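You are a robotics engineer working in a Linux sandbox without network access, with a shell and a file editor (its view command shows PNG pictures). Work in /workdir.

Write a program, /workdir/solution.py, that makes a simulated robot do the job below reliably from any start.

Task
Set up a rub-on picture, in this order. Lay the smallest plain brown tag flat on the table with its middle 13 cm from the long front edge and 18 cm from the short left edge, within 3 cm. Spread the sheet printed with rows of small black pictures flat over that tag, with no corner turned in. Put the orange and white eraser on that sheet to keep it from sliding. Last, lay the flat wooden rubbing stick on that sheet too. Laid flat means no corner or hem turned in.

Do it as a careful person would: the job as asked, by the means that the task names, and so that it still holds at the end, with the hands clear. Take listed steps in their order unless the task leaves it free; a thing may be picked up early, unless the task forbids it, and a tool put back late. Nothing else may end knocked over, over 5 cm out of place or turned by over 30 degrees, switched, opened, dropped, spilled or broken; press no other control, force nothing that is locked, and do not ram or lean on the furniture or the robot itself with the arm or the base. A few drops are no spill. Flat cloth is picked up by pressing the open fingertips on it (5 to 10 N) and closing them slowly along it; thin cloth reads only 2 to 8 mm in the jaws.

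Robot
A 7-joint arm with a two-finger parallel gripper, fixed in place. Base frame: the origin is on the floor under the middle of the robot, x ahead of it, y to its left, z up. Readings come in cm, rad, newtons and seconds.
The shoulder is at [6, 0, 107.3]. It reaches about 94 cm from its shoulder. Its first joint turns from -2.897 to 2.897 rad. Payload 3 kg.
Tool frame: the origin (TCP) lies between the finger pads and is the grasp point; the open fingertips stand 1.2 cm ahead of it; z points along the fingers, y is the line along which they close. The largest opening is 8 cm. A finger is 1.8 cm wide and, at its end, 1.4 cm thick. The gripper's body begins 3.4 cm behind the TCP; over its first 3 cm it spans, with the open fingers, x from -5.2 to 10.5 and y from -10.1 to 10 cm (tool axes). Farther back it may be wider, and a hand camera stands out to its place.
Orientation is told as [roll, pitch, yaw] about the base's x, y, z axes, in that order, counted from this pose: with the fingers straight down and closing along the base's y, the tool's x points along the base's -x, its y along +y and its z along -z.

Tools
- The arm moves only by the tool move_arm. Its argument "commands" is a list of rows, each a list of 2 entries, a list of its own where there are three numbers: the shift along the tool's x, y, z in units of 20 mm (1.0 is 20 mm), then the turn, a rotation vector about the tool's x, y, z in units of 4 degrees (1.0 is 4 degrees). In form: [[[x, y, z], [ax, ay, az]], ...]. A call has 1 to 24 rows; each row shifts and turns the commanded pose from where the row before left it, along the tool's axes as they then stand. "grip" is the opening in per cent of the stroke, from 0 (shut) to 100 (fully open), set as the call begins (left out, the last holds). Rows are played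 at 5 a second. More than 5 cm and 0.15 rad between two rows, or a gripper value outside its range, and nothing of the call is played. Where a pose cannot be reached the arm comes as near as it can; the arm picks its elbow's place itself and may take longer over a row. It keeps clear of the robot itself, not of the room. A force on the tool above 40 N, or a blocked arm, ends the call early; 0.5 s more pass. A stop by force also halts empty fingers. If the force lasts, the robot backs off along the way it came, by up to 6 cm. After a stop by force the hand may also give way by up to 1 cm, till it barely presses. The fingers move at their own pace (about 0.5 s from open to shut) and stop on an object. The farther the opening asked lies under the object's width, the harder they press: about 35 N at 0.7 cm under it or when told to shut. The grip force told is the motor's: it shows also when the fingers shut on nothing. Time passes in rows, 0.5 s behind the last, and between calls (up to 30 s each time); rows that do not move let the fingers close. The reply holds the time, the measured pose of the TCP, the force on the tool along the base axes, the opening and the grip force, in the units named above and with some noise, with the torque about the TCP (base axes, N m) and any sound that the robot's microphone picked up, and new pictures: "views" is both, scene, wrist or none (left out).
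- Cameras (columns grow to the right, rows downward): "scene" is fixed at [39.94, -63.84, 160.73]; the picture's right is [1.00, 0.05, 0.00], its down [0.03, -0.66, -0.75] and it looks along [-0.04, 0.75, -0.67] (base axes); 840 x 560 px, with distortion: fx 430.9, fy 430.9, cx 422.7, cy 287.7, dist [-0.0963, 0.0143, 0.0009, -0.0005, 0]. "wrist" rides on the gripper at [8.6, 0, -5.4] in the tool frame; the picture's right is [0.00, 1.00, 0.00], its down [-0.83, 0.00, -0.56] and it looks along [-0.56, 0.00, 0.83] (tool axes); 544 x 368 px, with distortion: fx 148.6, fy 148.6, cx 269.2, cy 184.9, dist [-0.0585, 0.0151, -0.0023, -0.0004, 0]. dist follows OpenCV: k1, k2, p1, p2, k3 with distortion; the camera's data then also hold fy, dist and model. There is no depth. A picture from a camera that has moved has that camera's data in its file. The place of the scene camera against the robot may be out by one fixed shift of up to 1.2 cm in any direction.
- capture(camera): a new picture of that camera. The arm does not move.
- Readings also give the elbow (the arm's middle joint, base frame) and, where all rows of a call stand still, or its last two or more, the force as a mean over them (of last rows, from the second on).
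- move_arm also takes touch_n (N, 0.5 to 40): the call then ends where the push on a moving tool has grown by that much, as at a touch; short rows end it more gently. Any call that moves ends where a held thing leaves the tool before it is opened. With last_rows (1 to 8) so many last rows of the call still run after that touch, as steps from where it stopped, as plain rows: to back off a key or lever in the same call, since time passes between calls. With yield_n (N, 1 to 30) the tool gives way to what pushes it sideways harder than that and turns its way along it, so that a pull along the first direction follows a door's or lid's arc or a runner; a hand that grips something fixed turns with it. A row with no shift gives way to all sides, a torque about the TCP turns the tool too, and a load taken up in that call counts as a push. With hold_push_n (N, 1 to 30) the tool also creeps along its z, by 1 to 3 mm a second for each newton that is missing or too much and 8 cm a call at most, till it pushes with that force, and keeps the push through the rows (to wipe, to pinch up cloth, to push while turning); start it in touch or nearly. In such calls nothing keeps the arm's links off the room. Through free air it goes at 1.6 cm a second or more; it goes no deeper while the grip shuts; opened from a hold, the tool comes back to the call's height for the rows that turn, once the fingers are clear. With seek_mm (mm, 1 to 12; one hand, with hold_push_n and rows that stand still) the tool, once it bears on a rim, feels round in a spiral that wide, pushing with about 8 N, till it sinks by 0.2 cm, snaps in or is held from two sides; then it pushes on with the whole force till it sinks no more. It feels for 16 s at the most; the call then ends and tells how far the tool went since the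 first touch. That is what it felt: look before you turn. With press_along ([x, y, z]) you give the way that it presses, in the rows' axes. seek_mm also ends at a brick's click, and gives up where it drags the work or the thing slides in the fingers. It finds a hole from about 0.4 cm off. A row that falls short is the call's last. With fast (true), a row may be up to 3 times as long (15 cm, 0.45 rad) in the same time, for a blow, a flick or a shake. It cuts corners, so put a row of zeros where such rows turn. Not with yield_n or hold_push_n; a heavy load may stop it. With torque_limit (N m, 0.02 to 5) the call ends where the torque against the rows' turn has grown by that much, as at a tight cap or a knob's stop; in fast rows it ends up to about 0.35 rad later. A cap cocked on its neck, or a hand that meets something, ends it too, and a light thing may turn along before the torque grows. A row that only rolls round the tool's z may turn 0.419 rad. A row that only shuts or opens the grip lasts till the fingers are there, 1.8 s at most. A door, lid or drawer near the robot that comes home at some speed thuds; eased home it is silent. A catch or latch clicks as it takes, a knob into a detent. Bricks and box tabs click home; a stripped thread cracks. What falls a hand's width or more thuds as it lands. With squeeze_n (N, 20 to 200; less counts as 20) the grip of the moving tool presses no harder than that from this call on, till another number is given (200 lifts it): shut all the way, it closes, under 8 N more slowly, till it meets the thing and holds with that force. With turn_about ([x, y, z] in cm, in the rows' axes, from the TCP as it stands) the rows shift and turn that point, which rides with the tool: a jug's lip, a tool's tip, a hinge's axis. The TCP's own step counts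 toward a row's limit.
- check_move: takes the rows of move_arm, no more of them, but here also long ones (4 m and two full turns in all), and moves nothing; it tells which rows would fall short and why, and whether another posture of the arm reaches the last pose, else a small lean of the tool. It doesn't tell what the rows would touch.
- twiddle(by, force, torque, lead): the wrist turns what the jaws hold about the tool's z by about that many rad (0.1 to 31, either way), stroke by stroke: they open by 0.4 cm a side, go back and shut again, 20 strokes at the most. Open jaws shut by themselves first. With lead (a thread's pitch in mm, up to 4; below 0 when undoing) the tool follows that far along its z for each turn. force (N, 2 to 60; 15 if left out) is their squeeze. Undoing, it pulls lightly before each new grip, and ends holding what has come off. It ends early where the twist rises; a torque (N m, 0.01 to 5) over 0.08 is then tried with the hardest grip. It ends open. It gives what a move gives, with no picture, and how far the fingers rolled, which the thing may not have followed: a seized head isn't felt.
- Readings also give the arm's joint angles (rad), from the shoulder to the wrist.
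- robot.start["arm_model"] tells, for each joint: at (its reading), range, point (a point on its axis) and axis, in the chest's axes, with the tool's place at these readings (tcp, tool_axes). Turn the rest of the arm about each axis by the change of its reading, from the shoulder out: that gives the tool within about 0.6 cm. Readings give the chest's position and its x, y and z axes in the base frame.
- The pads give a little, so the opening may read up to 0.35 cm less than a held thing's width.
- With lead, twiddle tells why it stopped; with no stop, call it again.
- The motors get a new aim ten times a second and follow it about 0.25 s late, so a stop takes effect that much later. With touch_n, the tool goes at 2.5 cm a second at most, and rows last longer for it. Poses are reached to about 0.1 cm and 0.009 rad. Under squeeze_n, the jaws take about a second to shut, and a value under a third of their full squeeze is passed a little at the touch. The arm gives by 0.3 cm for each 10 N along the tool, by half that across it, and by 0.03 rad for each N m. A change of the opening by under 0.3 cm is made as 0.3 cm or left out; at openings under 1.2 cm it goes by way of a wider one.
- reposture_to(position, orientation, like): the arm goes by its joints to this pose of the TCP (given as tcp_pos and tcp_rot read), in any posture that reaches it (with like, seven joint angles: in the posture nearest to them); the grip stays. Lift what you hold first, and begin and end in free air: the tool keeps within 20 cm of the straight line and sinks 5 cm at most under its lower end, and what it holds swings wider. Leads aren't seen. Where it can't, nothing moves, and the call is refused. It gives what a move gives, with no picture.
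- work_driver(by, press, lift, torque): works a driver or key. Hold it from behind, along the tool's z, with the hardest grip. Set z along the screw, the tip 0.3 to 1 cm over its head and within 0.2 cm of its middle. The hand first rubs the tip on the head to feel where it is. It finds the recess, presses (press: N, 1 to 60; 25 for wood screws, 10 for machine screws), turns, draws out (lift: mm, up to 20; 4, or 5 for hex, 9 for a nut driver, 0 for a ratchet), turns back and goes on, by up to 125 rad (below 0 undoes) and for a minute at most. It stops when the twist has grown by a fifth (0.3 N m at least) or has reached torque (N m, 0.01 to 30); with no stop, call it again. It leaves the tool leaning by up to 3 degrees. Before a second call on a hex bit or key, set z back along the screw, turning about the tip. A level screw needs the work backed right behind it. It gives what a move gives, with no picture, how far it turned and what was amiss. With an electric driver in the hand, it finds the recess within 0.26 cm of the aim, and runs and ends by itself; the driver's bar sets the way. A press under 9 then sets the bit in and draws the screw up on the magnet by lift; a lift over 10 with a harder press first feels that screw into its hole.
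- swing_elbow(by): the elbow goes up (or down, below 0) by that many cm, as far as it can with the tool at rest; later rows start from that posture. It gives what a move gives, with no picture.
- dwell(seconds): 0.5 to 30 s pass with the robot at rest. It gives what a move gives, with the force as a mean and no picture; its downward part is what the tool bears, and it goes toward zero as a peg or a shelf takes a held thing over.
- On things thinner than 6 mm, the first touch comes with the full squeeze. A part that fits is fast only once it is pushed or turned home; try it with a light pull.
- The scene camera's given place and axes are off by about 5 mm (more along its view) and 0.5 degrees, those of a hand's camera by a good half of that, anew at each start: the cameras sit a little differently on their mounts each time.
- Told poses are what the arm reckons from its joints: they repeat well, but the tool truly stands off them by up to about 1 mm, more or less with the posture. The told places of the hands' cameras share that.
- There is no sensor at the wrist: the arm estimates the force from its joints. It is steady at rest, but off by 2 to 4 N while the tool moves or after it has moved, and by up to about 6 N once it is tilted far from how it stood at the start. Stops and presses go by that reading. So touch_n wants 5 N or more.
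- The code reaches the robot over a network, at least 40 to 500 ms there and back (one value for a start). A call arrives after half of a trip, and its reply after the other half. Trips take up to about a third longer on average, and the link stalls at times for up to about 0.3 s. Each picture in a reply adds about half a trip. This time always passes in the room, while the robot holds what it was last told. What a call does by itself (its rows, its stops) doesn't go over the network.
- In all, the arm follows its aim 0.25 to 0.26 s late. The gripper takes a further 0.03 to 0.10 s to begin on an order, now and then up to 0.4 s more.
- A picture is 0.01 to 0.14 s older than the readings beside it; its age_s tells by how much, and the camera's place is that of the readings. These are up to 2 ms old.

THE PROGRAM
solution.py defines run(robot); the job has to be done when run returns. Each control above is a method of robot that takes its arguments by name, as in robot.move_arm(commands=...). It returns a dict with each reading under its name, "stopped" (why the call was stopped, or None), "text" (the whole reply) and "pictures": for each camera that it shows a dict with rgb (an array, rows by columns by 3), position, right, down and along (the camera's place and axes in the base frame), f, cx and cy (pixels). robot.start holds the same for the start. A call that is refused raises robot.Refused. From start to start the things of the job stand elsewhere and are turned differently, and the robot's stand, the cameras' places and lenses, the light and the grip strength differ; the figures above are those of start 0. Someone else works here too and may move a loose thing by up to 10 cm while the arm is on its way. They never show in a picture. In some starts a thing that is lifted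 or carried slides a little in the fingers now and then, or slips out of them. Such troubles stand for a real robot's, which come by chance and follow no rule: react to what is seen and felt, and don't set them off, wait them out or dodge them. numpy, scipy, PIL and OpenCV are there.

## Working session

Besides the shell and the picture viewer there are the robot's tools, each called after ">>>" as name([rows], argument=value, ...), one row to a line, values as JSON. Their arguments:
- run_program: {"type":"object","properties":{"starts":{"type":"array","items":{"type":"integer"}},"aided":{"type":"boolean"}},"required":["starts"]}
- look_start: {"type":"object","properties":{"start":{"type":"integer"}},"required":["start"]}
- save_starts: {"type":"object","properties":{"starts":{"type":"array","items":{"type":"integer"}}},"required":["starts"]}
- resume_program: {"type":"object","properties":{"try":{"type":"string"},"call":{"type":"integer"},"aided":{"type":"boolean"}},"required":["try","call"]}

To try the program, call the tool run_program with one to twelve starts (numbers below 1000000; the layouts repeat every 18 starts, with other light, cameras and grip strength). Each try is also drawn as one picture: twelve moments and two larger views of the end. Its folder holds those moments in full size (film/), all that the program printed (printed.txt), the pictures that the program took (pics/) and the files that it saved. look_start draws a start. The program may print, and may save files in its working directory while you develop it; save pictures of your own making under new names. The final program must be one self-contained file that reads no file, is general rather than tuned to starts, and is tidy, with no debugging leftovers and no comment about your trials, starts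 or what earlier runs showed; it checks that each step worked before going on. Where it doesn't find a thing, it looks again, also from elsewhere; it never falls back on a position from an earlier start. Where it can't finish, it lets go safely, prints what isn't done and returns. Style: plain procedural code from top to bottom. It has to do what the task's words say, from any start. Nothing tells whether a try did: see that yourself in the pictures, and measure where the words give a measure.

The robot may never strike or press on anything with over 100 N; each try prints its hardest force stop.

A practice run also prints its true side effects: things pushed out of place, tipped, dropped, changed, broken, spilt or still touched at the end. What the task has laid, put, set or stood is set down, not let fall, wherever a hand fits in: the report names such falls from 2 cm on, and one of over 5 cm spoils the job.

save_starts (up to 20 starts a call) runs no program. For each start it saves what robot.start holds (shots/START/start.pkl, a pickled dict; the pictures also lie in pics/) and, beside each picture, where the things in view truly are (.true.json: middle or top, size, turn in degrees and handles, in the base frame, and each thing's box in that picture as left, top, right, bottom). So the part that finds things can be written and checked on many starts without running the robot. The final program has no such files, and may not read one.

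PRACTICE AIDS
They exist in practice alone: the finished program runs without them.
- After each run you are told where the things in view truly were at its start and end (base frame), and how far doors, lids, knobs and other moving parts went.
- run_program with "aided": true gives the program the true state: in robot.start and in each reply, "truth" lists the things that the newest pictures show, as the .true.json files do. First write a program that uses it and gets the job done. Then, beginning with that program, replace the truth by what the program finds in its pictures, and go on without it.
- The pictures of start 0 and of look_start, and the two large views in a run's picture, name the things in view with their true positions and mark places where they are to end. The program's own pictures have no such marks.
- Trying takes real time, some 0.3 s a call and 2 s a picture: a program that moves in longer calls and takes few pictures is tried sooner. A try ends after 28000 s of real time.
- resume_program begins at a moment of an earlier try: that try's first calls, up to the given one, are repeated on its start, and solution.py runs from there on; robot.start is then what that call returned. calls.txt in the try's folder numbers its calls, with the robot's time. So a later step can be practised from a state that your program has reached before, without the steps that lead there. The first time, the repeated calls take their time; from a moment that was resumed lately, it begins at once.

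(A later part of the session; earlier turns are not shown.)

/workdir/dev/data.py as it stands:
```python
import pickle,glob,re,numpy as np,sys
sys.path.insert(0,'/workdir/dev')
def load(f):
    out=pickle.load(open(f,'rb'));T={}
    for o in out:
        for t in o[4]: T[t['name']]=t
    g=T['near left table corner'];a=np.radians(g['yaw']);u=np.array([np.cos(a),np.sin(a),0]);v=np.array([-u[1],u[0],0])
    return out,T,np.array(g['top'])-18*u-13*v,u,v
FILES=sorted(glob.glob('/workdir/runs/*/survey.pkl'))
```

```bash
cd /workdir; cat src/e_map.py src/f_arm.py src/g_plan.py
```

```text
# ---------------------------------------------------------------- what else is on the table

def looks_wooden(image):
    light, red, yellow = np.moveaxis(image, -1, 0)
    return (red > -0.1) & (red < 0.22) & (red + yellow > -0.17) & (light > -0.8)


def map_table(views, grid):
    """How high things stand on the table: 0 where it is bare.

    Space is empty wherever some view sees through it to the bare top or to a wide flat thing.
    What is left stands well above a low thing, so it counts in full only round the places where
    every view finds the top hidden."""
    images = np.array([blur(from_above(view, grid, 0.0), 0.6) for view in views])
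    usual = middle_value(images)
    on_table = (grid['xy'] > 0.5).all(-1) & np.isfinite(usual[..., 0])
    bare = looks_wooden(usual) & on_table
    covered = cv2.morphologyEx(np.uint8(~bare & on_table), cv2.MORPH_OPEN, disc(1))
    seen = np.isfinite(images[..., 0]) & on_table
    agrees = (np.abs(images - usual) < (0.45, 0.08, 0.1)).all(-1)
    steady = np.uint8(agrees.sum(0) >= np.maximum(0.6 * seen.sum(0), 2))
    steady = cv2.morphologyEx(steady, cv2.MORPH_CLOSE, disc(2))
    flat = cv2.morphologyEx(covered & steady, cv2.MORPH_OPEN, disc(3.5 / grid['step'])) > 0
    clear = np.float32([cv2.erode(np.uint8(bare & looks_wooden(image) | flat & agree), disc(1))
                        for image, agree in zip(images, agrees)])
    differs = np.where(seen, np.float32(~agrees), np.nan)
    hull = np.zeros(bare.shape, np.float32)
    solid, tall = covered > 0, np.zeros(bare.shape, np.uint8)
    for level in np.arange(0.5, 20, 0.5):
        behind = [camera[:2] + (grid['xy'][solid] - camera[:2]) * camera[2] / (camera[2] - level)
                  for camera in (view['position'] for view in views)]
        if level >= 7:
            hidden = np.array([read(image, grid, points) for image, points in zip(differs, behind)])
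            tall[solid] |= (hidden > 0.5).sum(0) >= np.maximum(0.75 * np.isfinite(hidden).sum(0), 3)
        solid[solid] = np.max([read(image, grid, points, 0.0) for image, points in zip(clear, behind)], 0) < 0.99
        hull[solid] = level
    tall = cv2.dilate(cv2.morphologyEx(tall, cv2.MORPH_OPEN, disc(1)), disc(1.5 / grid['step'])) > 0
    return np.where(tall, hull, np.clip(hull - 1.5, 0.3, 3.3)) * covered


# ---------------------------------------------------------------- the arm's shape and reach

def bearing(positions):
    offset = positions[..., :2] - state['shoulder'][:2]
    return np.arctan2(offset[..., 1], offset[..., 0])


def attitude(yaw, tilt=0.0, toward=0.0):
    """The hand turned by yaw, its fingers then tilted from straight down toward a direction."""
    lean = np.cross(-UP, np.append(heading(toward), 0)) * tilt
    return Rotation.from_rotvec(lean).as_matrix() @ turned(yaw) @ FINGERS_DOWN


def yaw_and_lean(positions, rotation):
    """The hand's yaw, counted the way its last joint gets there, and its lean as a rotation vector."""
    axis = np.cross(-UP, rotation[:, 2])
    size = np.linalg.norm(axis)
    lean = axis / max(size, 1e-9) * np.arctan2(size, -rotation[2, 2])
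    upright = Rotation.from_rotvec(-lean).as_matrix() @ rotation
    middle = bearing(positions) + YAW_MIDDLE
    return middle + wrap(angle_of(-upright[:, 0]) - middle), lean


def wrist_of(positions, rotation):
    """Where the wrist is, from the shoulder, with the arm stretched toward these tool places."""
    fingers = rotation[:, 2]
    flange = positions - WRIST_BEHIND * fingers - state['shoulder']
    outward = flange - (flange @ fingers)[..., None] * fingers
    return flange - WRIST_ASIDE * outward / np.linalg.norm(outward, axis=-1, keepdims=True)


def spare_reach(positions, rotation):
    return ARM_LENGTH - np.linalg.norm(wrist_of(positions, rotation), axis=-1)


def body_points():
    ring = 5.0 * heading(np.arange(20) * np.pi / 10).T
    return np.vstack([lattice(*box, step=2.0) for box in BODY_BOXES]
                     + [np.column_stack([ring, np.full(len(ring), -back)]) for back in (11, 14, 17)])


def finger_points(opening):
    return np.vstack([lattice(*box, step=2.0) for box in finger_boxes(opening)])


def fingertip(rotation, opening):
    """The middle of the fingers' lowest points, from the TCP."""
    points = finger_points(opening) @ rotation.T
    return points[points[:, 2] < points[:, 2].min() + 0.1].mean(0)


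def occupied(leave_out):
    """Heights on the map, with the things of the job drawn in where they lie now."""
    heights = state['heights'].copy()
    for name, thing in state['things'].items():
        if name not in leave_out:
            cells = inside(state['grid']['xy'], name, thing['pose'], 0.1)
            heights[cells] = np.maximum(heights[cells], thing['base'] + max(SIZE[name][2], 0.05))
    return heights


def free_space(name, base):
    """For each level, how far each cell is from whatever stands higher than the base."""
    heights = occupied([name])
    heights[heights < base + 0.7] = -1
    return np.array([cv2.distanceTransform(np.uint8(heights + 0.6 < level), cv2.DIST_L2, 5)
                     for level in np.arange(0, state['travel'], LEVEL)]) * state['grid']['step']


def room(space, positions, rotation, points):
    """How much room the hand's points and the forearm have at these places; -1 out of reach."""
    positions = np.atleast_2d(positions)
    wrist = wrist_of(positions, rotation)
    ball = lattice((-1, 1), (-1, 1), (-1, 0), step=1.0)
    ball = WRIST_RADIUS * ball / np.maximum(np.linalg.norm(ball, axis=1, keepdims=True), 1)
    parts = [positions[:, None] + points @ rotation.T]
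    parts += [(state['shoulder'] + share * wrist)[:, None] + ball for share in (1.0, 0.92, 0.84)]
    grid = state['grid']
    cells = (np.float32(np.concatenate(parts, 1)) - np.float32([*grid['low'], 0])) / np.float32([grid['step']] * 2 + [LEVEL])
    column, row, level = (np.clip(cells[..., k] + 0.5, 0, size - 1).astype(np.int16)
                          for k, size in enumerate(space.shape[::-1]))
    yaw = yaw_and_lean(positions, rotation)[0] - bearing(positions)
    reached = (spare_reach(positions, rotation) > 0) & (np.abs(yaw - YAW_MIDDLE) < YAW_SPAN)
    return np.where(reached, np.minimum(space[level, row, column].min(1), 20), -1)


def above(position, rotation, height):
    """The place this much higher, drawn in toward the robot as far as the reach asks."""
    point = position + height * UP
    inward = -np.append(heading(bearing(position)), 0)
    for _ in range(3):
        point = point + inward * max(0.1 - spare_reach(point, rotation), 0)
    return point


def way_up(position, rotation):
    """Places from just over this one up to the height at which the hand travels."""
    rise = max(state['travel'] - position[2], 0.1)
    return np.array([above(position, rotation, h) for h in np.linspace(0, rise, int(rise / 2.5) + 2)[1:]])


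# ---------------------------------------------------------------- planning

def make_hold(spot, rotation, opening, cost=0.0, skew=0.0):
    """A way to put the fingertips on a spot, told in the thing's own axes."""
    return {'offset': np.append(spot, 0) - fingertip(rotation, opening), 'rotation': rotation, 'skew': skew,
            'opening': opening, 'cost': cost, 'points': np.vstack([finger_points(opening), body_points()])}


def hand_at(hold, pose, base):
    position = np.append(pose[:2], base) + turned(pose[2]) @ hold['offset']
    return position, turned(pose[2] + hold['skew']) @ hold['rotation']


def stays_off_table(hold):
    return (body_points() @ hold['rotation'].T)[:, 2].min() + hold['offset'][2] > 1.3


def room_to_reach(space, hold, pose, base):
    """The least room on the way down to the thing."""
    position, rotation = hand_at(hold, pose, base)
    at_thing = room(space, position, rotation, hold['points'])[0]
    if at_thing < LEAST_ROOM:
        return at_thing
    return min(at_thing, room(space, way_up(position, rotation), rotation, hold['points']).min())


def tightness(spare):
    return 2.0 * np.maximum(3.0 - spare, 0)


def grips(name):
    """Ways to take the thing across its width, the more natural ones at a lower cost."""
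    holds = [make_hold((along, 0), attitude(yaw, np.radians(tilt)), GRIP[name]['opening'] + abs(skew) / 30,
                       abs(tilt) / 8 + abs(skew) / 10 + 0.6 * abs(along), np.radians(skew))
             for along in GRIP[name]['along'] for skew in GRIP[name]['skews']
             for yaw in (0, np.pi) for tilt in range(-36, 37, 9)]
    return [hold for hold in holds if stays_off_table(hold)]


def usable_grips(name, pose, base, space, covered, holds):
    """The grips that the hand can get to, as (cost, grip), best first.

    A fingertip that lands on something else may ride over a thin thing's edge."""
    found = []
    for hold in holds:
        spare = room_to_reach(space, hold, pose, base)
        if spare >= LEAST_ROOM:
            position, rotation = hand_at(hold, pose, base)
            tips = box_points(2.2, hold['opening'] + 3.2, 0.5)
            landing = placed(tips[np.abs(tips[:, 1]) > SIZE[name][1] / 2 + 0.5],
                             np.append((position + fingertip(rotation, hold['opening']))[:2], pose[2] + hold['skew']))
            on_something = base < 0.5 and read(covered, state['grid'], landing, 0.0).max() > 0.5
            found.append((hold['cost'] + tightness(spare) + on_something * GRIP[name]['fuss'], hold))
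    return sorted(found, key=lambda entry: entry[0])


def route_grid(start):
    """A grid of 1 cm over the mapped table that has the start on a cell."""
    grid = make_grid(np.mod(start[:2], 1), np.array(MAPPED[1]) - 8, 1.0)
    return grid, grid['xy'].reshape(-1, 2)


def cheapest_ways(cost, grid, end):
    """From every cell: the cost of the cheapest way to the end, and the next cell on it."""
    index = np.arange(len(cost)).reshape(grid['xy'].shape[:2])
    pairs = [(index[:, :-1], index[:, 1:], 1), (index[:-1], index[1:], 1),
             (index[:-1, :-1], index[1:, 1:], 2 ** 0.5), (index[:-1, 1:], index[1:, :-1], 2 ** 0.5)]
    first, second = (np.concatenate([pair[k].ravel() for pair in pairs]) for k in (0, 1))
    weight = np.concatenate([(cost[a] + cost[b]).ravel() * length / 2 for a, b, length in pairs])
    open_ = np.isfinite(weight)
    graph = sparse.csr_matrix((weight[open_], (first[open_], second[open_])), shape=(len(cost),) * 2)
    return csgraph.dijkstra(graph, directed=False, indices=nearest_cell(grid, end), return_predecessors=True)


def nearest_cell(grid, point):
    return int(np.argmin(np.linalg.norm(grid['xy'] - point[:2], axis=-1)))


def follow(next_cell, cells, cell, end):
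    """The smoothed way from a cell to the end, as points."""
    way = [cell]
    for _ in range(len(cells)):
        if next_cell[way[-1]] < 0:
            break
        way.append(next_cell[way[-1]])
    points = ndimage.gaussian_filter1d(cells[way], 1.2, axis=0, mode='nearest')
    return np.vstack([cells[cell], points[1:-1], end[:2]])


def carry_way(name, hold, start, base, target, space):
    """Poses (x, y, angle, height) of the held thing from start to target, or None.

    It goes just clear of what it lay on, turns where there is room, and goes on low."""
    length, width, _ = SIZE[name]
    underside = box_points(length, width, 1.5)
    load = (np.column_stack([underside, np.zeros(len(underside))]) - hold['offset']) @ hold['rotation']
    points = np.vstack([finger_points(width), body_points(), load])
    grid, cells = route_grid(start)
    turn = wrap(target[2] - start[2])

    def spare(angle, height, which):
        offset, rotation = hand_at(hold, np.array([0, 0, angle]), height)
        return room(space, np.column_stack([cells[which], np.zeros(len(cells[which]))]) + offset, rotation, points)

    def ways(angle, height, end):
        left = spare(angle, height, slice(None))
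        cost = np.where(left >= LEAST_ROOM, 1 + tightness(left), np.inf)
        cost[nearest_cell(grid, end)] = 1
        return cheapest_ways(cost, grid, end)

    to_end, onward = ways(target[2], CARRY_LOW, target)
    for height in sorted({max(base + 1.0, level) for level in (CARRY_LOW, CARRY_HIGH)}):
        from_start, back = ways(start[2], height, start)
        total = 1.1 * from_start + to_end
        best = np.argsort(total)[:min(400, np.isfinite(total).sum())]
        if len(best) == 0:
            continue
        least = np.min([spare(start[2] + share * turn, height, best)
                        for share in np.linspace(0, 1, int(abs(turn) / 0.15) + 2)], axis=0)
        total = np.where(least >= LEAST_ROOM, total[best] + 3 * tightness(least), np.inf)
        if np.isfinite(total).any():
            cell = best[np.argmin(total)]
            return ([(*xy, start[2], height) for xy in follow(back, cells, cell, start)[::-1]]
                    + [(*cells[cell], target[2], height)]
                    + [(*xy, target[2], CARRY_LOW) for xy in follow(onward, cells, cell, target)])
    return None


def plan_carry(name, targets):
    """How to take the thing to the first of the target poses that it can get to, or None."""
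    pose, base = state['things'][name]['pose'], state['things'][name]['base']
    space = free_space(name, 0.0)
    covered = np.float32(occupied([name]) > 0.1)
    options = usable_grips(name, pose, base, free_space(name, base), covered, grips(name))
    released = np.vstack([finger_points(SIZE[name][1] + RELEASE), body_points()])
    searches = 0
    for cost, hold in options:
        held = dict(hold, skew=0.0, points=released)
        for target in targets:
            if searches < 8 and room_to_reach(space, held, target, 0.0) >= LEAST_ROOM:
                searches += 1
                way = carry_way(name, held, pose + (0, 0, hold['skew']), base, target, space)
                if way is not None:
                    return {'hold': hold, 'held': held, 'way': np.array(way), 'cost': cost}
    return None


def slide_way(name, start, end, leave_out):
    """Poses of a thing that slides from start to end, as clear of other things as it can be."""
    heights = occupied([name, *leave_out])
    step = state['grid']['step']
    covered = np.float32((heights > 0) | (state['grid']['xy'] < 0).any(-1))
    covered = covered + cv2.GaussianBlur(covered, (0, 0), 0.8 / step)
    from_tall = cv2.distanceTransform(np.uint8(heights < 4), cv2.DIST_L2, 5) * step
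    grid, cells = route_grid(start)
    turn = wrap(end[2] - start[2])
    to_go = np.linalg.norm(cells - end[:2], axis=1)
    angles = end[2] - turn * np.minimum(to_go / max(np.linalg.norm(end[:2] - start[:2]), 1), 1)
    outline = box_rim(*SIZE[name][:2])[::2] @ (1, 1j) * np.exp(1j * angles)[:, None]
    outline = cells[:, None] + np.stack([outline.real, outline.imag], -1)
    cost = (1 + 2 * read(covered, state['grid'], outline, 2.0).sum(1)
            + np.maximum(12 - read(from_tall, state['grid'], cells), 0))
    way = follow(cheapest_ways(cost, grid, end)[1], cells, nearest_cell(grid, start), end)
    return np.column_stack([way, np.linspace(start[2], start[2] + turn, len(way))])


def room_along(space, hold, way, base):
    return np.array([room(space, *hand_at(hold, pose, base), hold['points'])[0] for pose in way])


def plan_drag(name):
    """How to draw the thing with shut fingertips toward a place where it is easy to grip, or None."""
    pose, base = state['things'][name]['pose'], state['things'][name]['base']
    length, width, thickness = SIZE[name]
    if base > 0.5 or np.linalg.norm(pose[:2] - GOAL) < 5:
        return None
    space, covered = free_space(name, 0.0), np.float32(occupied([name]) > 0.1)
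    way = slide_way(name, pose, np.append(GOAL, pose[2]), [])
    holds = [hold for hold in grips(name) if hold['cost'] < EASY_GRIP - 1]
    for count in range(4, len(way), 2):
        options = usable_grips(name, way[count], 0.0, space, covered, holds)
        if options and options[0][0] < EASY_GRIP - 1:
            way = way[:count + 2]
            break
    shifts = np.column_stack([way[:, :2] - pose[:2], np.zeros(len(way))])
    aside = max(width / 2 - 1.6, 0)
    spots = lattice((1.6 - length / 2, length / 2 - 3), (-aside, aside), step=1.8)
    best, most = None, -np.inf
    for tilt in range(0, 43, 7):
        for yaw in np.radians(np.arange(0, 360, 15)):
            middle = make_hold((0, 0), attitude(yaw, np.radians(tilt), bearing(pose) - pose[2]), 0.0, tilt / 10)
            for spot in spots if stays_off_table(middle) else []:
                hold = dict(middle, offset=middle['offset'] + np.append(spot, 0))
                position, rotation = hand_at(hold, pose, thickness)
                spare = room(space, position + shifts, rotation, hold['points'])
                count = int(np.argmax(np.append(spare, -1) < LEAST_ROOM))
                if count < 3:
                    continue
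                worth = count - hold['cost'] - 0.3 * np.linalg.norm(spot) - tightness(spare[:count].min())
                if worth > most and all(room_to_reach(space, hold, way[k], thickness) >= LEAST_ROOM
                                        for k in (0, count - 1)):
                    best, most = {'hold': hold, 'way': way[:count]}, worth
    return best


def plan_sheet_slide(target, presses, opening=8.0):
    """The first of the presses (spot, yaw) with which the hand can slide the sheet to the target."""
    things = state['things']
    start = things['sheet']['pose']
    if np.linalg.norm(target[:2] - start[:2]) > 7:
        way = slide_way('sheet', start, target, ['tag'])
    else:
        way = np.linspace(start, np.append(target[:2], start[2] + wrap(target[2] - start[2])), 8)
    space = free_space('sheet', 0.0)
    tips = finger_points(opening)
    for spot, yaw in presses:
        for flip in (0, np.pi):
            hold = make_hold(spot, attitude(yaw + flip), opening)
            under = (tips[tips[:, 2] > 1] @ hold['rotation'].T)[:, :2] + spot
            if (not any(inside(placed(under, pose), 'tag', things['tag']['pose'], 0.3).any() for pose in way)
                    and room_along(space, hold, way, 0.0).min() >= LEAST_ROOM
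                    and min(room_to_reach(space, hold, way[k], 0.0) for k in (0, -1)) >= LEAST_ROOM):
                return {'hold': hold, 'way': way}
    return None


def sheet_poses(tag):
    """The sheet's pose in line before the tag's tip and its pose over the tag.

    Its own y axis points toward the tag."""
    before = SIZE['tag'][0] / 2 + SIZE['sheet'][1] / 2 + 1.5
    return (np.append(placed((before, 0), tag), tag[2] + np.pi / 2), np.append(tag[:2], tag[2] + np.pi / 2))


def tag_target():
    """The tag on its spot, square to the table, with its tip toward the sheet."""
    toward = angle_of(state['things']['sheet']['pose'][:2] - GOAL)
    return np.append(GOAL, np.pi / 2 if toward > np.pi / 4 else 0.0)


def sheet_lane(points, margin):
    """Which points the sheet passes over on its way onto the tag."""
    start = state['things']['sheet']['pose']
    in_line, over = sheet_poses(tag_target())
    turn = wrap(in_line[2] - start[2], np.pi)
    poses = np.vstack([np.linspace(start, np.append(in_line[:2], start[2] + turn), 12), np.linspace(in_line, over, 4)])
    return np.any([inside(points, 'sheet', pose, margin) for pose in poses], axis=0)


def parking_poses(name):
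    """Bare places out of the sheet's way, the nearest first."""
    grid, pose = state['grid'], state['things'][name]['pose']
    taken = (occupied([name]) > 0) | sheet_lane(grid['xy'], 1.5) | (grid['xy'] < 1).any(-1)
    spare = cv2.distanceTransform(np.uint8(~taken), cv2.DIST_L2, 5) * grid['step']
    spots = grid['xy'][::5, ::5][spare[::5, ::5] > SIZE[name][0] / 2 + 0.8]
    detour = np.linalg.norm(spots - pose[:2], axis=1) + np.linalg.norm(spots - GOAL, axis=1)
    return [np.append(spot, angle) for spot in spots[np.argsort(detour)[:40]] for angle in across(pose[2], 0.0)]


def across(angle, direction):
    """The two angles square to the direction, the one nearer to this angle first."""
    return sorted((direction + np.pi / 2, direction - np.pi / 2), key=lambda option: abs(wrap(option - angle)))
```

```bash
cd /workdir; cat src/h_move.py src/i_look.py
```

```text
# ---------------------------------------------------------------- moving

def note(reply):
    """Takes the hand's pose and opening from a reply, and its picture if it has one."""
    position = np.array(reply['tcp_pos'], float)
    rotation = Rotation.from_euler('xyz', reply['tcp_rot']).as_matrix() @ FINGERS_DOWN
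    back = turned(-state['angle'])
    state['position'], state['rotation'] = back @ (position - state['origin']), back @ rotation
    state['opening'], state['squeeze'] = reply['gripper_width'], reply['finger_force']
    if 'wrist' in (reply.get('pictures') or {}):
        state['view'] = make_view(reply['pictures']['wrist'], position, rotation, state['opening'])
        remount(state['view'], state['mount'])
        move_view(state['view'], state['origin'], state['angle'])
    debug_reply(reply)  # DBG
    return reply


def rest(robot, rows=1, **options):
    return note(robot.move_arm(commands=[[[0, 0, 0], [0, 0, 0]]] * rows, **options))


def take_view(robot):
    rest(robot, views='wrist')
    return state['view']


def in_steps(poses, step, turn=0.1):
    """The way from the hand's pose through these, cut into even steps that are no longer than given."""
    poses = [(state['position'], state['rotation']), *poses]
    knots = np.array([[*position, *np.append(*yaw_and_lean(position, rotation))] for position, rotation in poses])
    parts = np.diff(knots, axis=0)
    effort = np.maximum(np.linalg.norm(parts[:, :3], axis=1) / step, np.linalg.norm(parts[:, 3:], axis=1) / turn)
    done = np.append(0, np.cumsum(effort + 1e-9))
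    marks = np.linspace(0, done[-1], int(done[-1]) + 2)[1:]
    steps = np.column_stack([np.interp(marks, done, column) for column in knots.T])
    return [(row[:3], Rotation.from_rotvec(row[4:]).as_matrix() @ attitude(row[3])) for row in steps]


def move(robot, poses, step=3.0, **options):
    """Takes the hand through the poses. Gives True if a touch that was asked for ended the move."""
    steps = in_steps(poses, step)
    pressing = 'hold_push_n' in options
    for first in range(0, len(steps), 24):
        rows, (position, rotation) = [], (state['position'], state['rotation'])
        for next_position, next_rotation in steps[first:first + 24]:
            shift = (next_position - position) * (1, 1, not pressing)
            turn = Rotation.from_matrix(rotation.T @ next_rotation).as_rotvec()
            rows.append([(rotation.T @ shift / 2).tolist(), (np.degrees(turn) / 4).tolist()])
            position, rotation = next_position, next_rotation
        reply = note(robot.move_arm(commands=rows, **options))
        if reply['stopped'] and 'touch_n' in options:
            return True
        if reply['stopped']:
            raise RuntimeError('a move was stopped: ' + reply['stopped'])
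        if np.linalg.norm((state['position'] - position) * (1, 1, not pressing)) > 1.2:
            raise RuntimeError('the arm fell short of a pose')
    return False


def rise(robot):
    if state['position'][2] < state['travel'] - 1:
        move(robot, [(point, state['rotation']) for point in way_up(state['position'], state['rotation'])])


def fly(robot, position, rotation):
    """Goes to a pose high over the table, in a posture with the elbow up."""
    rise(robot)
    turn = turned(state['angle'])
    direction, yaw = bearing(position), yaw_and_lean(position, rotation)[0]
    like = [wrap(direction + state['angle']), 0.2, 0.0, 1.8, 0.0, 1.0, direction - yaw]
    try:
        note(robot.reposture_to(position=(turn @ position + state['origin']).tolist(),
                                orientation=Rotation.from_matrix(turn @ rotation @ FINGERS_DOWN).as_euler('xyz').tolist(),
                                like=[float(angle) for angle in like]))
    except robot.Refused:
        move(robot, [(position, rotation)])
    if np.linalg.norm(state['position'] - position) > 1.5:
        raise RuntimeError('the arm did not get to a pose over the table')


def touch_down(robot, position, rotation, clear=0.0):
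    """Lowers the hand till it touches, which is expected at this pose."""
    if state['position'][2] > position[2] + clear + 0.8:
        move(robot, [(position + (clear + 0.8) * UP, rotation)], step=1.0, touch_n=8)
    for force in (5, 7):
        touched = move(robot, [(position - 1.5 * UP, rotation)], step=0.4, touch_n=force)
        if not touched:
            raise RuntimeError('no touch where the surface should be')
        if state['position'][2] < position[2] + 0.7:
            return
    raise RuntimeError('the hand came down on something')


def percent(opening):
    return float(np.clip(opening / 8 * 100, 0, 100))


def let_go(robot):
    """Sets down whatever the hand holds, right where it is, and takes the hand up."""
    name = state['held']
    if name is not None and still_held():
        below = state['position'] * (1, 1, 0) + 0.5 * UP
        move(robot, [(below, state['rotation'])], step=0.4, touch_n=6)
        move(robot, [(state['position'] + 0.1 * UP, state['rotation'])])
    if name is not None:
        rest(robot, 3, grip=percent(SIZE[name][1] + RELEASE), squeeze_n=200)
        state['things'][name].update(pose=np.append(state['position'][:2], state['things'][name]['pose'][2]))
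        state['held'] = None
    rise(robot)


def still_held():
    width = SIZE[state['held']][1]
    return -0.45 < state['opening'] - width < 0.6 and state['squeeze'] > 5


# ---------------------------------------------------------------- looking

def view_from_above(robot, spot):
    """A picture with the camera looking straight down on the spot, or from as near as it gets."""
    direction = bearing(np.array(spot, float))
    rotation = attitude(direction + np.pi - 0.1, np.radians(30), direction)
    position = np.append(np.array(spot) - (rotation @ CAMERA)[:2], state['travel'])
    distance = np.linalg.norm(position[:2] - state['shoulder'][:2])
    position[:2] += heading(direction) * (np.clip(distance, 42, 82) - distance)
    fly(robot, position, rotation)
    rest(robot, grip=100, views='wrist')
    return state['view']


def change_frame(views, origin, angle):
    """Goes over to the frame that has this origin and angle in the present one."""
    for view in views:
        move_view(view, origin, angle)
    back = turned(-angle)
    state['shoulder'], state['position'] = back @ (state['shoulder'] - origin), back @ (state['position'] - origin)
    state['rotation'] = back @ state['rotation']
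    state['travel'] -= origin[2]
    state['origin'] = state['origin'] + turned(state['angle']) @ origin
    state['angle'] += angle


def find_table(robot):
    """Looks round from high up and goes over to the table's frame. Gives the views."""
    views, level = [state['view']], state['position'][2]
    stand = state['shoulder'][:2]
    for directions in ((80, 45, 10), (-25, 110, -60)):
        for direction in np.radians(directions):
            fly(robot, np.append(stand + 46 * heading(direction), level + 10), attitude(direction))
            views.append(take_view(robot))
        grid = make_grid(stand - 90, stand + 90, 0.8)
        height = table_height(views, grid, level - np.arange(10, 60, 2.0))
        height = table_height(views, grid, height + np.arange(-2, 2.1, 0.25))
        corner = table_corner(views, make_grid(stand - 90, stand + 90, 0.4), height, stand)
        if corner is not None:
            change_frame(views, np.append(corner[:2], height), corner[2])
            state['travel'] = 23.0
            return views
    raise RuntimeError("the table's corner was not found")


def sweep(robot):
    """Views from above of the whole part of the table that the arm reaches."""
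    spots = ((64, 20), (58, 44), (36, 44), (19, 54), (0, 44), (19, 32), (-2, 22), (20, 14), (44, 20))
    return [view_from_above(robot, spot) for spot in spots]


def search_table(name, views):
    """The thing anywhere in the swept part of the table, or None."""
    match = find(name, views, (36, 34), 46, bases=np.arange(0, 5.0) if name == 'stick' else (0.0,))
    debug_match(name, match)  # DBG
    return match if match['score'] > SURE[name] else None


def survey(robot):
    """Finds the table, the camera's true place on the hand, the things and what stands about."""
    first_views = find_table(robot)
    views = sweep(robot)
    for _ in range(2):
        error = mount_error(first_views + views, make_grid((1, 1), (76, 72), 0.2))
        for view in first_views + views:
            remount(view, error)
        state['mount'] += error[:6]
        change_frame(first_views + views, error[6] * UP, 0.0)
    state['travel'] = 23.0
    corner = table_corner(views, make_grid((-10, -10), (85, 70), 0.25), 0.0, state['shoulder'][:2])
    if corner is None or np.linalg.norm(corner[:2]) > 4:
        raise RuntimeError("the table's corner was not found again from above")
    change_frame(first_views + views, np.append(corner[:2], 0), corner[2])
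    for again in (False, True):
        if again and len(state['things']) < len(SIZE):
            views = sweep(robot)
        for name in SIZE:
            match = None if name in state['things'] else search_table(name, views)
            if match is not None:
                state['things'][name] = match
    missing = [name for name in SIZE if name not in state['things']]
    if missing:
        raise RuntimeError('not found: ' + ', '.join(missing))
    grid = make_grid(*MAPPED, 0.4)
    heights = map_table(first_views + views, grid)
    for name, thing in state['things'].items():
        heights[inside(grid['xy'], name, thing['pose'], 1.0) & (heights < 4)] = 0
    stick = state['things']['stick']
    support = np.linalg.norm(grid['xy'] - stick['pose'][:2], axis=-1) < SIZE['stick'][0] / 2 + 0.4
    heights[support] = np.maximum(heights[support], stick['base'])
    state.update(grid=grid, heights=heights, travel=max(23.0, heights.max() + 7))
    debug_survey()  # DBG


def share_in_view(name, view):
    thing = state['things'][name]
    spots = {'xy': placed(box_points(*SIZE[name][:2], 0.5), thing['pose'])[None]}
    return np.isfinite(from_above(view, spots, thing['base'] + SIZE[name][2])[..., 0]).mean()


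def share_under_sheet():
    tag, sheet = (state['things'][name]['pose'] for name in ('tag', 'sheet'))
    return inside(placed(box_points(*SIZE['tag'][:2], 0.5), tag), 'sheet', sheet).mean()


def update(name, views, radius=13.0):
    """Looks for the thing round the place where it is expected, and keeps its pose if it is there."""
    thing = state['things'][name]
    options = {'bases': (thing['base'],), 'least_seen': 0.5 if name == 'sheet' else 0.7}
    if name == 'stick' and len(views) > 1:
        options['bases'] = np.arange(0, 5.0)
    match = find(name, views, thing['pose'][:2], radius, **options)
    if name == 'tag' and share_under_sheet() > 0 and (match['score'] < SURE['tag'] or not tag_on_top(match['pose'], views)):
        match = find(name, views, thing['pose'][:2], 7.0, hidden_by=state['things']['sheet']['pose'], least_seen=0.25)
    debug_match(name, match)  # DBG
    if match['score'] < SURE[name]:
        return False
    if name in ('sheet', 'stick'):
        match['pose'][2] = thing['pose'][2] + wrap(match['pose'][2] - thing['pose'][2], np.pi)
    state['things'][name] = match
    return True


def tag_on_top(pose, views):
    """False if the sheet's pale face shows where it overlaps a tag at this pose."""
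    spots = placed(np.vstack([box_points(6.4, 4.0, 0.3, middle=-0.8), tag_rim(-0.4)]), pose)
    spots = spots[inside(spots, 'sheet', state['things']['sheet']['pose'], -0.2)]
    if len(spots) < 5:
        return True
    warmth = warmth_of(middle_value([from_above(view, {'xy': spots[None]}, SIZE['tag'][2]) for view in views]))
    return (warmth > -0.08).sum() > (warmth <= -0.08).sum()


def look(robot, name):
    """Sees from above where the thing is now, and the others that show in the same picture."""
    thing = state['things'][name]
    outward = heading(bearing(thing['pose']))
    sideways = np.array([-outward[1], outward[0]])
    views = [view_from_above(robot, thing['pose'][:2] - 4 * outward)]
    before = thing['pose']
    for other in ('sheet', 'tag', 'eraser', 'stick'):
        if other != name and share_in_view(other, views[0]) > 0.9 and not (other == 'stick' and state['things'][other]['base']):
            update(other, views)
    found = update(name, views)
    if name == 'sheet' and found:
        update('tag', views)
    if found and not (name == 'stick' and thing['base'] and np.linalg.norm(state['things'][name]['pose'][:2] - before[:2]) > 1):
        return
    if name == 'tag' and share_under_sheet() > 0.7:
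        return
    for side in (-1, 1):
        views.append(view_from_above(robot, before[:2] - 8 * outward + side * 12 * sideways))
        if update(name, views, 18.0) or update(name, views[-1:], 18.0):
            return
    match = search_table(name, sweep(robot))
    if match is None:
        raise RuntimeError('the %s is not to be seen' % name)
    state['things'][name] = match
```

```bash
cd /workdir; cat src/j_job.py src/z_debug.py dev/build.py dev/common.py
```

```text
# ---------------------------------------------------------------- handling

def come_over(robot, name, hold, top):
    """Brings the fingertips close over the thing, looking again on the way down.

    Gives the thing's pose as seen from close by. It must still lie where the plan has it."""
    planned = state['things'][name]['pose']
    position, rotation = hand_at(hold, planned, top)
    way = way_up(position, rotation)[::-1]
    fly(robot, way[0], rotation)
    grip = {'grip': percent(hold['opening']), 'squeeze_n': 200}
    for height in (8.0,) if name == 'sheet' else (8.0, 2.8):
        points = [point for point in way if position[2] + height + 1 < point[2] < state['position'][2] - 1]
        move(robot, [(point, rotation) for point in [*points, above(position, rotation, height)]], **grip)
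        seen = update(name, [take_view(robot)])
        pose = state['things'][name]['pose']
        if np.linalg.norm(pose[:2] - planned[:2]) > 1.5 or abs(wrap(pose[2] - planned[2])) > 0.4:
            raise RuntimeError('the %s has moved' % name)
        if not seen and height > 5:
            raise RuntimeError('the %s is not under the hand' % name)
    return pose


def carry(robot, name, plan):
    """Picks the thing up, carries it low along the planned way and sets it down."""
    thing, way = state['things'][name], plan['way']
    pose = come_over(robot, name, plan['hold'], thing['base'])
    position, rotation = hand_at(plan['hold'], pose, thing['base'])
    touch_down(robot, position, rotation, SIZE[name][2])
    move(robot, [(state['position'] + GRIP[name]['lift'] * UP, rotation)])
    state['held'] = name
    rest(robot, 6, grip=percent(SIZE[name][1] - 1.0), squeeze_n=20)
    if not still_held():
        raise RuntimeError('the fingers missed the %s' % name)
    move(robot, [(state['position'] + (way[0, 3] - thing['base']) * UP, rotation)], step=0.6)
    state['things'][name]['base'] = 0.0
    move(robot, [hand_at(plan['held'], step[:3], step[3]) for step in way[1:]], step=2.0)
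    if not still_held():
        raise RuntimeError('the %s slipped out' % name)
    position, rotation = hand_at(plan['held'], way[-1, :3], 0.3)
    touch_down(robot, position, rotation, 1.0)
    move(robot, [(state['position'] + 0.1 * UP, rotation)])
    rest(robot, 3, grip=percent(SIZE[name][1] + RELEASE), squeeze_n=200)
    state['held'] = None
    state['things'][name]['pose'] = way[-1, :3]
    rise(robot)


def slide(robot, name, hold, way, force, arch=False):
    """Presses the fingertips on the thing, which they are just over, and draws it along the way.

    With arch, the fingers first close a little, so that the sheet rises between them."""
    top = state['things'][name]['base'] + SIZE[name][2]
    position, rotation = hand_at(hold, way[0], top)
    touch_down(robot, position, rotation)
    press = {'hold_push_n': force, 'press_along': (rotation.T @ -UP).tolist()}
    rest(robot, 4, **press)
    if arch:
        rest(robot, 4, grip=91, **press)
    state['things'][name]['pose'] = way[-1]
    move(robot, [hand_at(hold, pose, top) for pose in way[1:]], step=0.5 if arch else 0.8, **press)
    move(robot, [(state['position'] + 2 * UP, state['rotation'])], step=1.0)
    rise(robot)


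def fetch(robot, name, targets):
    """One step toward having the thing at one of the targets: a carry, or else a drag nearer."""
    plan = plan_carry(name, targets)
    drag = plan_drag(name) if plan is None or (name == 'tag' and plan['cost'] > EASY_GRIP) else None
    debug_plan(name, plan, drag)  # DBG
    if drag is not None:
        pose = come_over(robot, name, drag['hold'], SIZE[name][2])
        fading = np.linspace(1, 0, len(drag['way']))[:, None]
        slide(robot, name, drag['hold'], drag['way'] + fading * np.append(pose[:2] - drag['way'][0, :2], 0), 5)
    elif plan is not None:
        carry(robot, name, plan)
    else:
        raise RuntimeError('there is no safe way to take the %s' % name)


def slide_sheet(robot, target_of, presses, arch=False):
    """Slides the sheet to the pose that target_of gives for the tag as it is seen from close by."""
    things = state['things']
    target = target_of(things['tag']['pose'])
    things['sheet']['pose'][2] = target[2] + wrap(things['sheet']['pose'][2] - target[2], np.pi)
    plan = plan_sheet_slide(target, presses)
    if plan is None:
        raise RuntimeError('there is no safe way to slide the sheet')
    start = come_over(robot, 'sheet', plan['hold'], 0.0)
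    if arch and not update('tag', [state['view']], 3.0):
        raise RuntimeError('the tag is not to be seen before the sheet')
    corrections = [pose - plan['way'][k] for k, pose in ((0, start), (-1, target_of(things['tag']['pose'])))]
    for correction in corrections:
        correction[2] = wrap(correction[2])
    slide(robot, 'sheet', plan['hold'], plan['way'] + np.linspace(*corrections, len(plan['way'])), 6, arch)


# ---------------------------------------------------------------- the job

def outline(name):
    return placed(box_rim(*SIZE[name][:2]), state['things'][name]['pose'])


def tag_laid(within=2.0):
    return np.linalg.norm(state['things']['tag']['pose'][:2] - GOAL) < within


def sheet_spread():
    tag, sheet = (state['things'][name]['pose'] for name in ('tag', 'sheet'))
    return (np.linalg.norm(sheet[:2] - tag[:2]) < 1.5 and share_under_sheet() == 1
            and state['tag_covered'])


def on_sheet(name):
    things = state['things']
    return (inside(outline(name), 'sheet', things['sheet']['pose'], -1.0).all()
            and not (name == 'stick' and inside(outline(name), 'eraser', things['eraser']['pose'], 0.2).any()))


def clear_way(robot, blocks):
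    """Moves the eraser or the stick aside if it is in the way. Gives True if it was."""
    for name in ('stick', 'eraser'):
        if blocks(outline(name)).any():
            look(robot, name)
            if blocks(outline(name)).any():
                fetch(robot, name, parking_poses(name))
                look(robot, name)
            return True
    return False


def tag_step(robot):
    """Gives True once the tag lies on its spot with its tip toward the sheet; else goes a step on."""
    look(robot, 'tag')
    pose, target = state['things']['tag']['pose'], tag_target()
    if tag_laid(1.2) and abs(wrap(pose[2] - target[2])) < 0.2:
        return True
    if clear_way(robot, lambda points: inside(points, 'tag', target, 3.0)):
        return False
    sheet = state['things']['sheet']['pose']
    if share_under_sheet() > 0 and not tag_on_top(pose, [state['view']]) or inside(outline('sheet'), 'tag', target, 0.7).any():
        aside = sheet_poses(target)[0] + np.append(heading(target[2]) * 2, 0)
        slide_sheet(robot, lambda tag: aside, CLEAR_PRESSES)
        look(robot, 'sheet')
        return False
    halfway = np.append(GOAL, pose[2] + wrap(target[2] - pose[2]) / 2)
    fetch(robot, 'tag', [target, halfway])
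    return False


def sheet_step(robot):
    """Gives True once the sheet is over the tag or the tag needs laying again; else goes a step on.

    The stiff sheet would keep a crease from a pinch. So it is lined up with the tag, its edge is
    arched to get it onto the tag's tip, and from there it is slid on."""
    look(robot, 'sheet')
    tag, sheet = (state['things'][name]['pose'] for name in ('tag', 'sheet'))
    ahead, aside = own_axes(sheet[:2], tag)
    meeting = SIZE['tag'][0] / 2 + SIZE['sheet'][1] / 2
    overlap = meeting - ahead
    square = abs(aside) < 1.5 and abs(wrap(sheet[2] - tag[2] - np.pi / 2, np.pi)) < 0.15
    state['tag_covered'] = share_under_sheet() > 0 and not tag_on_top(tag, [state['view']])
    debug_sheet(overlap, aside, square)  # DBG
    if sheet_spread() or not tag_laid():
        return True
    if clear_way(robot, lambda points: sheet_lane(points, 1.2)):
        return False

    def overlapping(length):
        return lambda pose: np.append(placed((meeting - length, 0), pose), pose[2] + np.pi / 2)

    if state['tag_covered'] and overlap > 4.5:
        slide_sheet(robot, overlapping(meeting), CLEAR_PRESSES[::-1])
    elif state['tag_covered'] and overlap > 0.7:
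        slide_sheet(robot, overlapping(6.0), CLEAR_PRESSES[1:])
    elif square and -3 < overlap <= 0.7:
        slide_sheet(robot, overlapping(1.6), ARCH_PRESS, arch=True)
    else:
        slide_sheet(robot, overlapping(-1.5), CLEAR_PRESSES)
    return False


def weight_step(robot, name):
    """Gives True once the thing lies on the sheet; else goes a step on."""
    look(robot, name)
    if on_sheet(name) or not sheet_spread():
        return True
    sheet, angle = state['things']['sheet']['pose'], state['things'][name]['pose'][2]
    offsets = (-2.6, -3.6, 2.6, 3.6) if name == 'eraser' else (3.3, 4.3, 5.3, -3.3, -4.3, -5.3)
    fetch(robot, name, [np.append(placed((0, offset), sheet), option)
                        for offset in offsets for option in across(angle, sheet[2] + np.pi / 2)])
    return False


def repeat(robot, step, *arguments):
    """Repeats a step till it tells that it is through. After a mishap it lets go and looks anew."""
    mishaps = []
    for _ in range(12):
        try:
            if step(robot, *arguments):
                return
        except RuntimeError as mishap:
            debug_mishap(mishap)  # DBG
            mishaps.append(str(mishap))
            if len(mishaps) > 6:
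                break
            let_go(robot)
    raise RuntimeError(mishaps[-1] if mishaps else 'the steps made no headway')


def left_to_do():
    if 'heights' not in state:
        return ['all of the job']
    checks = {'the tag on its spot': tag_laid(), 'the sheet over the tag': sheet_spread(),
              'the eraser on the sheet': on_sheet('eraser'), 'the stick on the sheet': on_sheet('stick')}
    return [part for part, done in checks.items() if not done]


def run(robot):
    shoulder = np.array(robot.start['chest position'], float) + robot.start['arm_model']['point'][0]
    state.clear()
    state.update(origin=np.zeros(3), angle=0.0, mount=np.zeros(6), shoulder=shoulder, things={},
                 held=None, tag_covered=False, travel=robot.start['tcp_pos'][2])
    note(robot.start)
    try:
        survey(robot)
        for _ in range(4):
            if not (tag_laid() and state['tag_covered']):
                repeat(robot, tag_step)
            repeat(robot, sheet_step)
            for name in ('eraser', 'stick'):
                if tag_laid() and sheet_spread():
                    repeat(robot, weight_step, name)
            if not left_to_do():
                break
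    except (RuntimeError, robot.Refused) as trouble:
        print('Stopped:', trouble)
        let_go(robot)
    undone = left_to_do()
    print('Not done: ' + '; '.join(undone) if undone else 'Done.')

def debug_truth(name):
    t = state.get('truth', {}).get({'tag': 'small tag', 'eraser': 'eraser', 'stick': 'wooden rubbing stick', 'sheet': 'rub-on transfer sheet'}[name])
    if t is None:
        return None
    f = lambda p: turned(-state['angle']) @ (np.array(p) - state['origin'])
    if name == 'sheet':
        oc = np.array([f(c) for c in t['own_corners']])
        return np.append(oc.mean(0)[:2], angle_of(oc[3] - oc[0] + oc[2] - oc[1]))
    return np.append(f(t['centre'])[:2], np.radians(t['yaw'] + (90 if name == 'tag' else 0)) - state['angle'])


def debug_pose(p):
    return 'none' if p is None else '(%.1f %.1f %.0f)' % (p[0], p[1], np.degrees(wrap(p[2])))


def debug_reply(reply):
    import sys
    state['calls'] = state.get('calls', 0) + 1
    if state['calls'] > 420:
        raise SystemExit('call budget')
    if reply.get('truth'):
        state.setdefault('truth', {}).update({t['name']: t for t in reply['truth']})
    yaw, lean = yaw_and_lean(state['position'], state['rotation'])
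    who = '<'.join(sys._getframe(k).f_code.co_name for k in (2, 3))
    debug_log('  #%d %s t%.1f p%s yaw%.0f tilt%.0f F%s w%.2f/%.0f q1 %.2f q7 %.2f %s %s' % (
        state['calls'] - 1, who, reply['time'], np.round(state['position'], 2).tolist(), np.degrees(yaw), np.degrees(np.linalg.norm(lean)),
        reply['force'], reply['gripper_width'], reply['finger_force'], reply['joint angles'][0], reply['joint angles'][6], (reply['stopped'] or '')[:90],
        'OUT OF REACH' if 'out of reach' in reply['text'] else ''))


def debug_log(text):
    with open('log.txt', 'a') as f:
        f.write(text + '\n')


def debug_match(name, match):
    debug_log('    see %s %s b%.0f s%.2f truth %s' % (name, debug_pose(match['pose']), match['base'], match['score'], debug_pose(debug_truth(name))))


def debug_survey():
    debug_log('SURVEY origin %s angle %.2f mount %s %s tallest %.1f' % (np.round(state['origin'], 2), np.degrees(state['angle']), np.round(state['mount'][:3], 2), np.round(np.degrees(state['mount'][3:]), 2), state['heights'].max()))
    np.save('heights.npy', state['heights'].astype(np.float16))


def debug_plan(name, plan, drag):
    debug_log('PLAN %s carry %s drag %s' % (name, plan and 'c%.1f off%s skew%.0f h%.1f to %s' % (plan['cost'], np.round(plan['hold']['offset'], 1), np.degrees(plan['hold']['skew']), plan['way'][0, 3], debug_pose(plan['way'][-1])), drag and debug_pose(drag['way'][-1])))


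def debug_sheet(overlap, aside, square):
    debug_log('SHEET overlap %.2f aside %.2f square %s covered %s' % (overlap, aside, square, state['tag_covered']))


def debug_mishap(mishap):
    debug_log('MISHAP %s' % mishap)
    print('mishap:', mishap)
import glob,sys
final=len(sys.argv)>1 and sys.argv[1]=='final'
s=''.join(open(f).read() for f in sorted(glob.glob('/workdir/src/[a-z]_*.py')) if not(final and 'z_debug' in f))
if final: s=''.join(l for l in s.splitlines(True) if '# DBG' not in l)
open('/workdir/solution.py','w').write(s.rstrip()+'\n');compile(s,'s','exec');print(len(s.splitlines()),'lines')
import sys,time,glob;sys.path.insert(0,'/workdir/dev')
from data import *;from montage import montage
import warnings
for _f in sorted(glob.glob('/workdir/src/[a-z]_*.py')): exec(compile(open(_f).read(),_f,'exec'))
def views_of(f,close=False):
    out,T,C,u,v=load(f);a=np.arctan2(u[1],u[0])
    if close: out=pickle.load(open(f.replace('survey','close'),'rb'))
    V=[make_view(o[0],o[1],o[2],o[3]) for o in out]
    for w,o in zip(V,out):
        move_view(w,C,a);w['rgb']=o[0]['rgb'];w['truth']=poses({t['name']:t for t in o[4]},C,a);w['name']=o[-1]
    return V,poses(T,C,a)
def poses(T,C,a):
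    P={};f=lambda p:(turned(-a)@(np.array(p)-C))
    for k,n,off in(('tag','small tag',90),('eraser','eraser',0),('stick','wooden rubbing stick',0)):
        if n in T: P[k]=np.append(f(T[n]['centre'])[:2],np.radians(T[n]['yaw']+off)-a)
    s=T.get('rub-on transfer sheet')
    if s:
        oc=np.array([f(c) for c in s['own_corners']]);e=oc[3]-oc[0]+oc[2]-oc[1];P['sheet']=np.append(oc.mean(0)[:2],angle_of(e))
    return P
def show(im,gain=1):
    im=np.nan_to_num(im,nan=-3)+np.array([5.0,.23,.34]);L,a,b=np.moveaxis(im,-1,0)
    g=L-(a-b)/3;out=np.dstack([g-b,g,g+a])
    return np.uint8(np.clip(np.exp(out)-4,0,255))[::-1].copy()
def grey(im,lo,hi):
    return cv2.cvtColor(np.uint8(np.clip((np.nan_to_num(im,nan=lo)-lo)/(hi-lo),0,1)*255)[::-1].copy(),cv2.COLOR_GRAY2BGR)
import os
def calibrated(f):
    V,P=views_of(f);cf=f.replace('survey.pkl','cal.npy')
    if not os.path.exists(cf): np.save(cf,mount_error(V,make_grid((1,1),(76,72),0.2)))
    e=np.load(cf)
    W=views_of(f,True)[0] if os.path.exists(f.replace('survey','close')) else []
    for w in V+W: remount(w,e);move_view(w,e[6]*UP,0)
    return V,W,P
NAMES={'eraser':'eraser','wooden rubbing stick':'stick','rub-on transfer sheet':'sheet','small tag':'tag'}
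```

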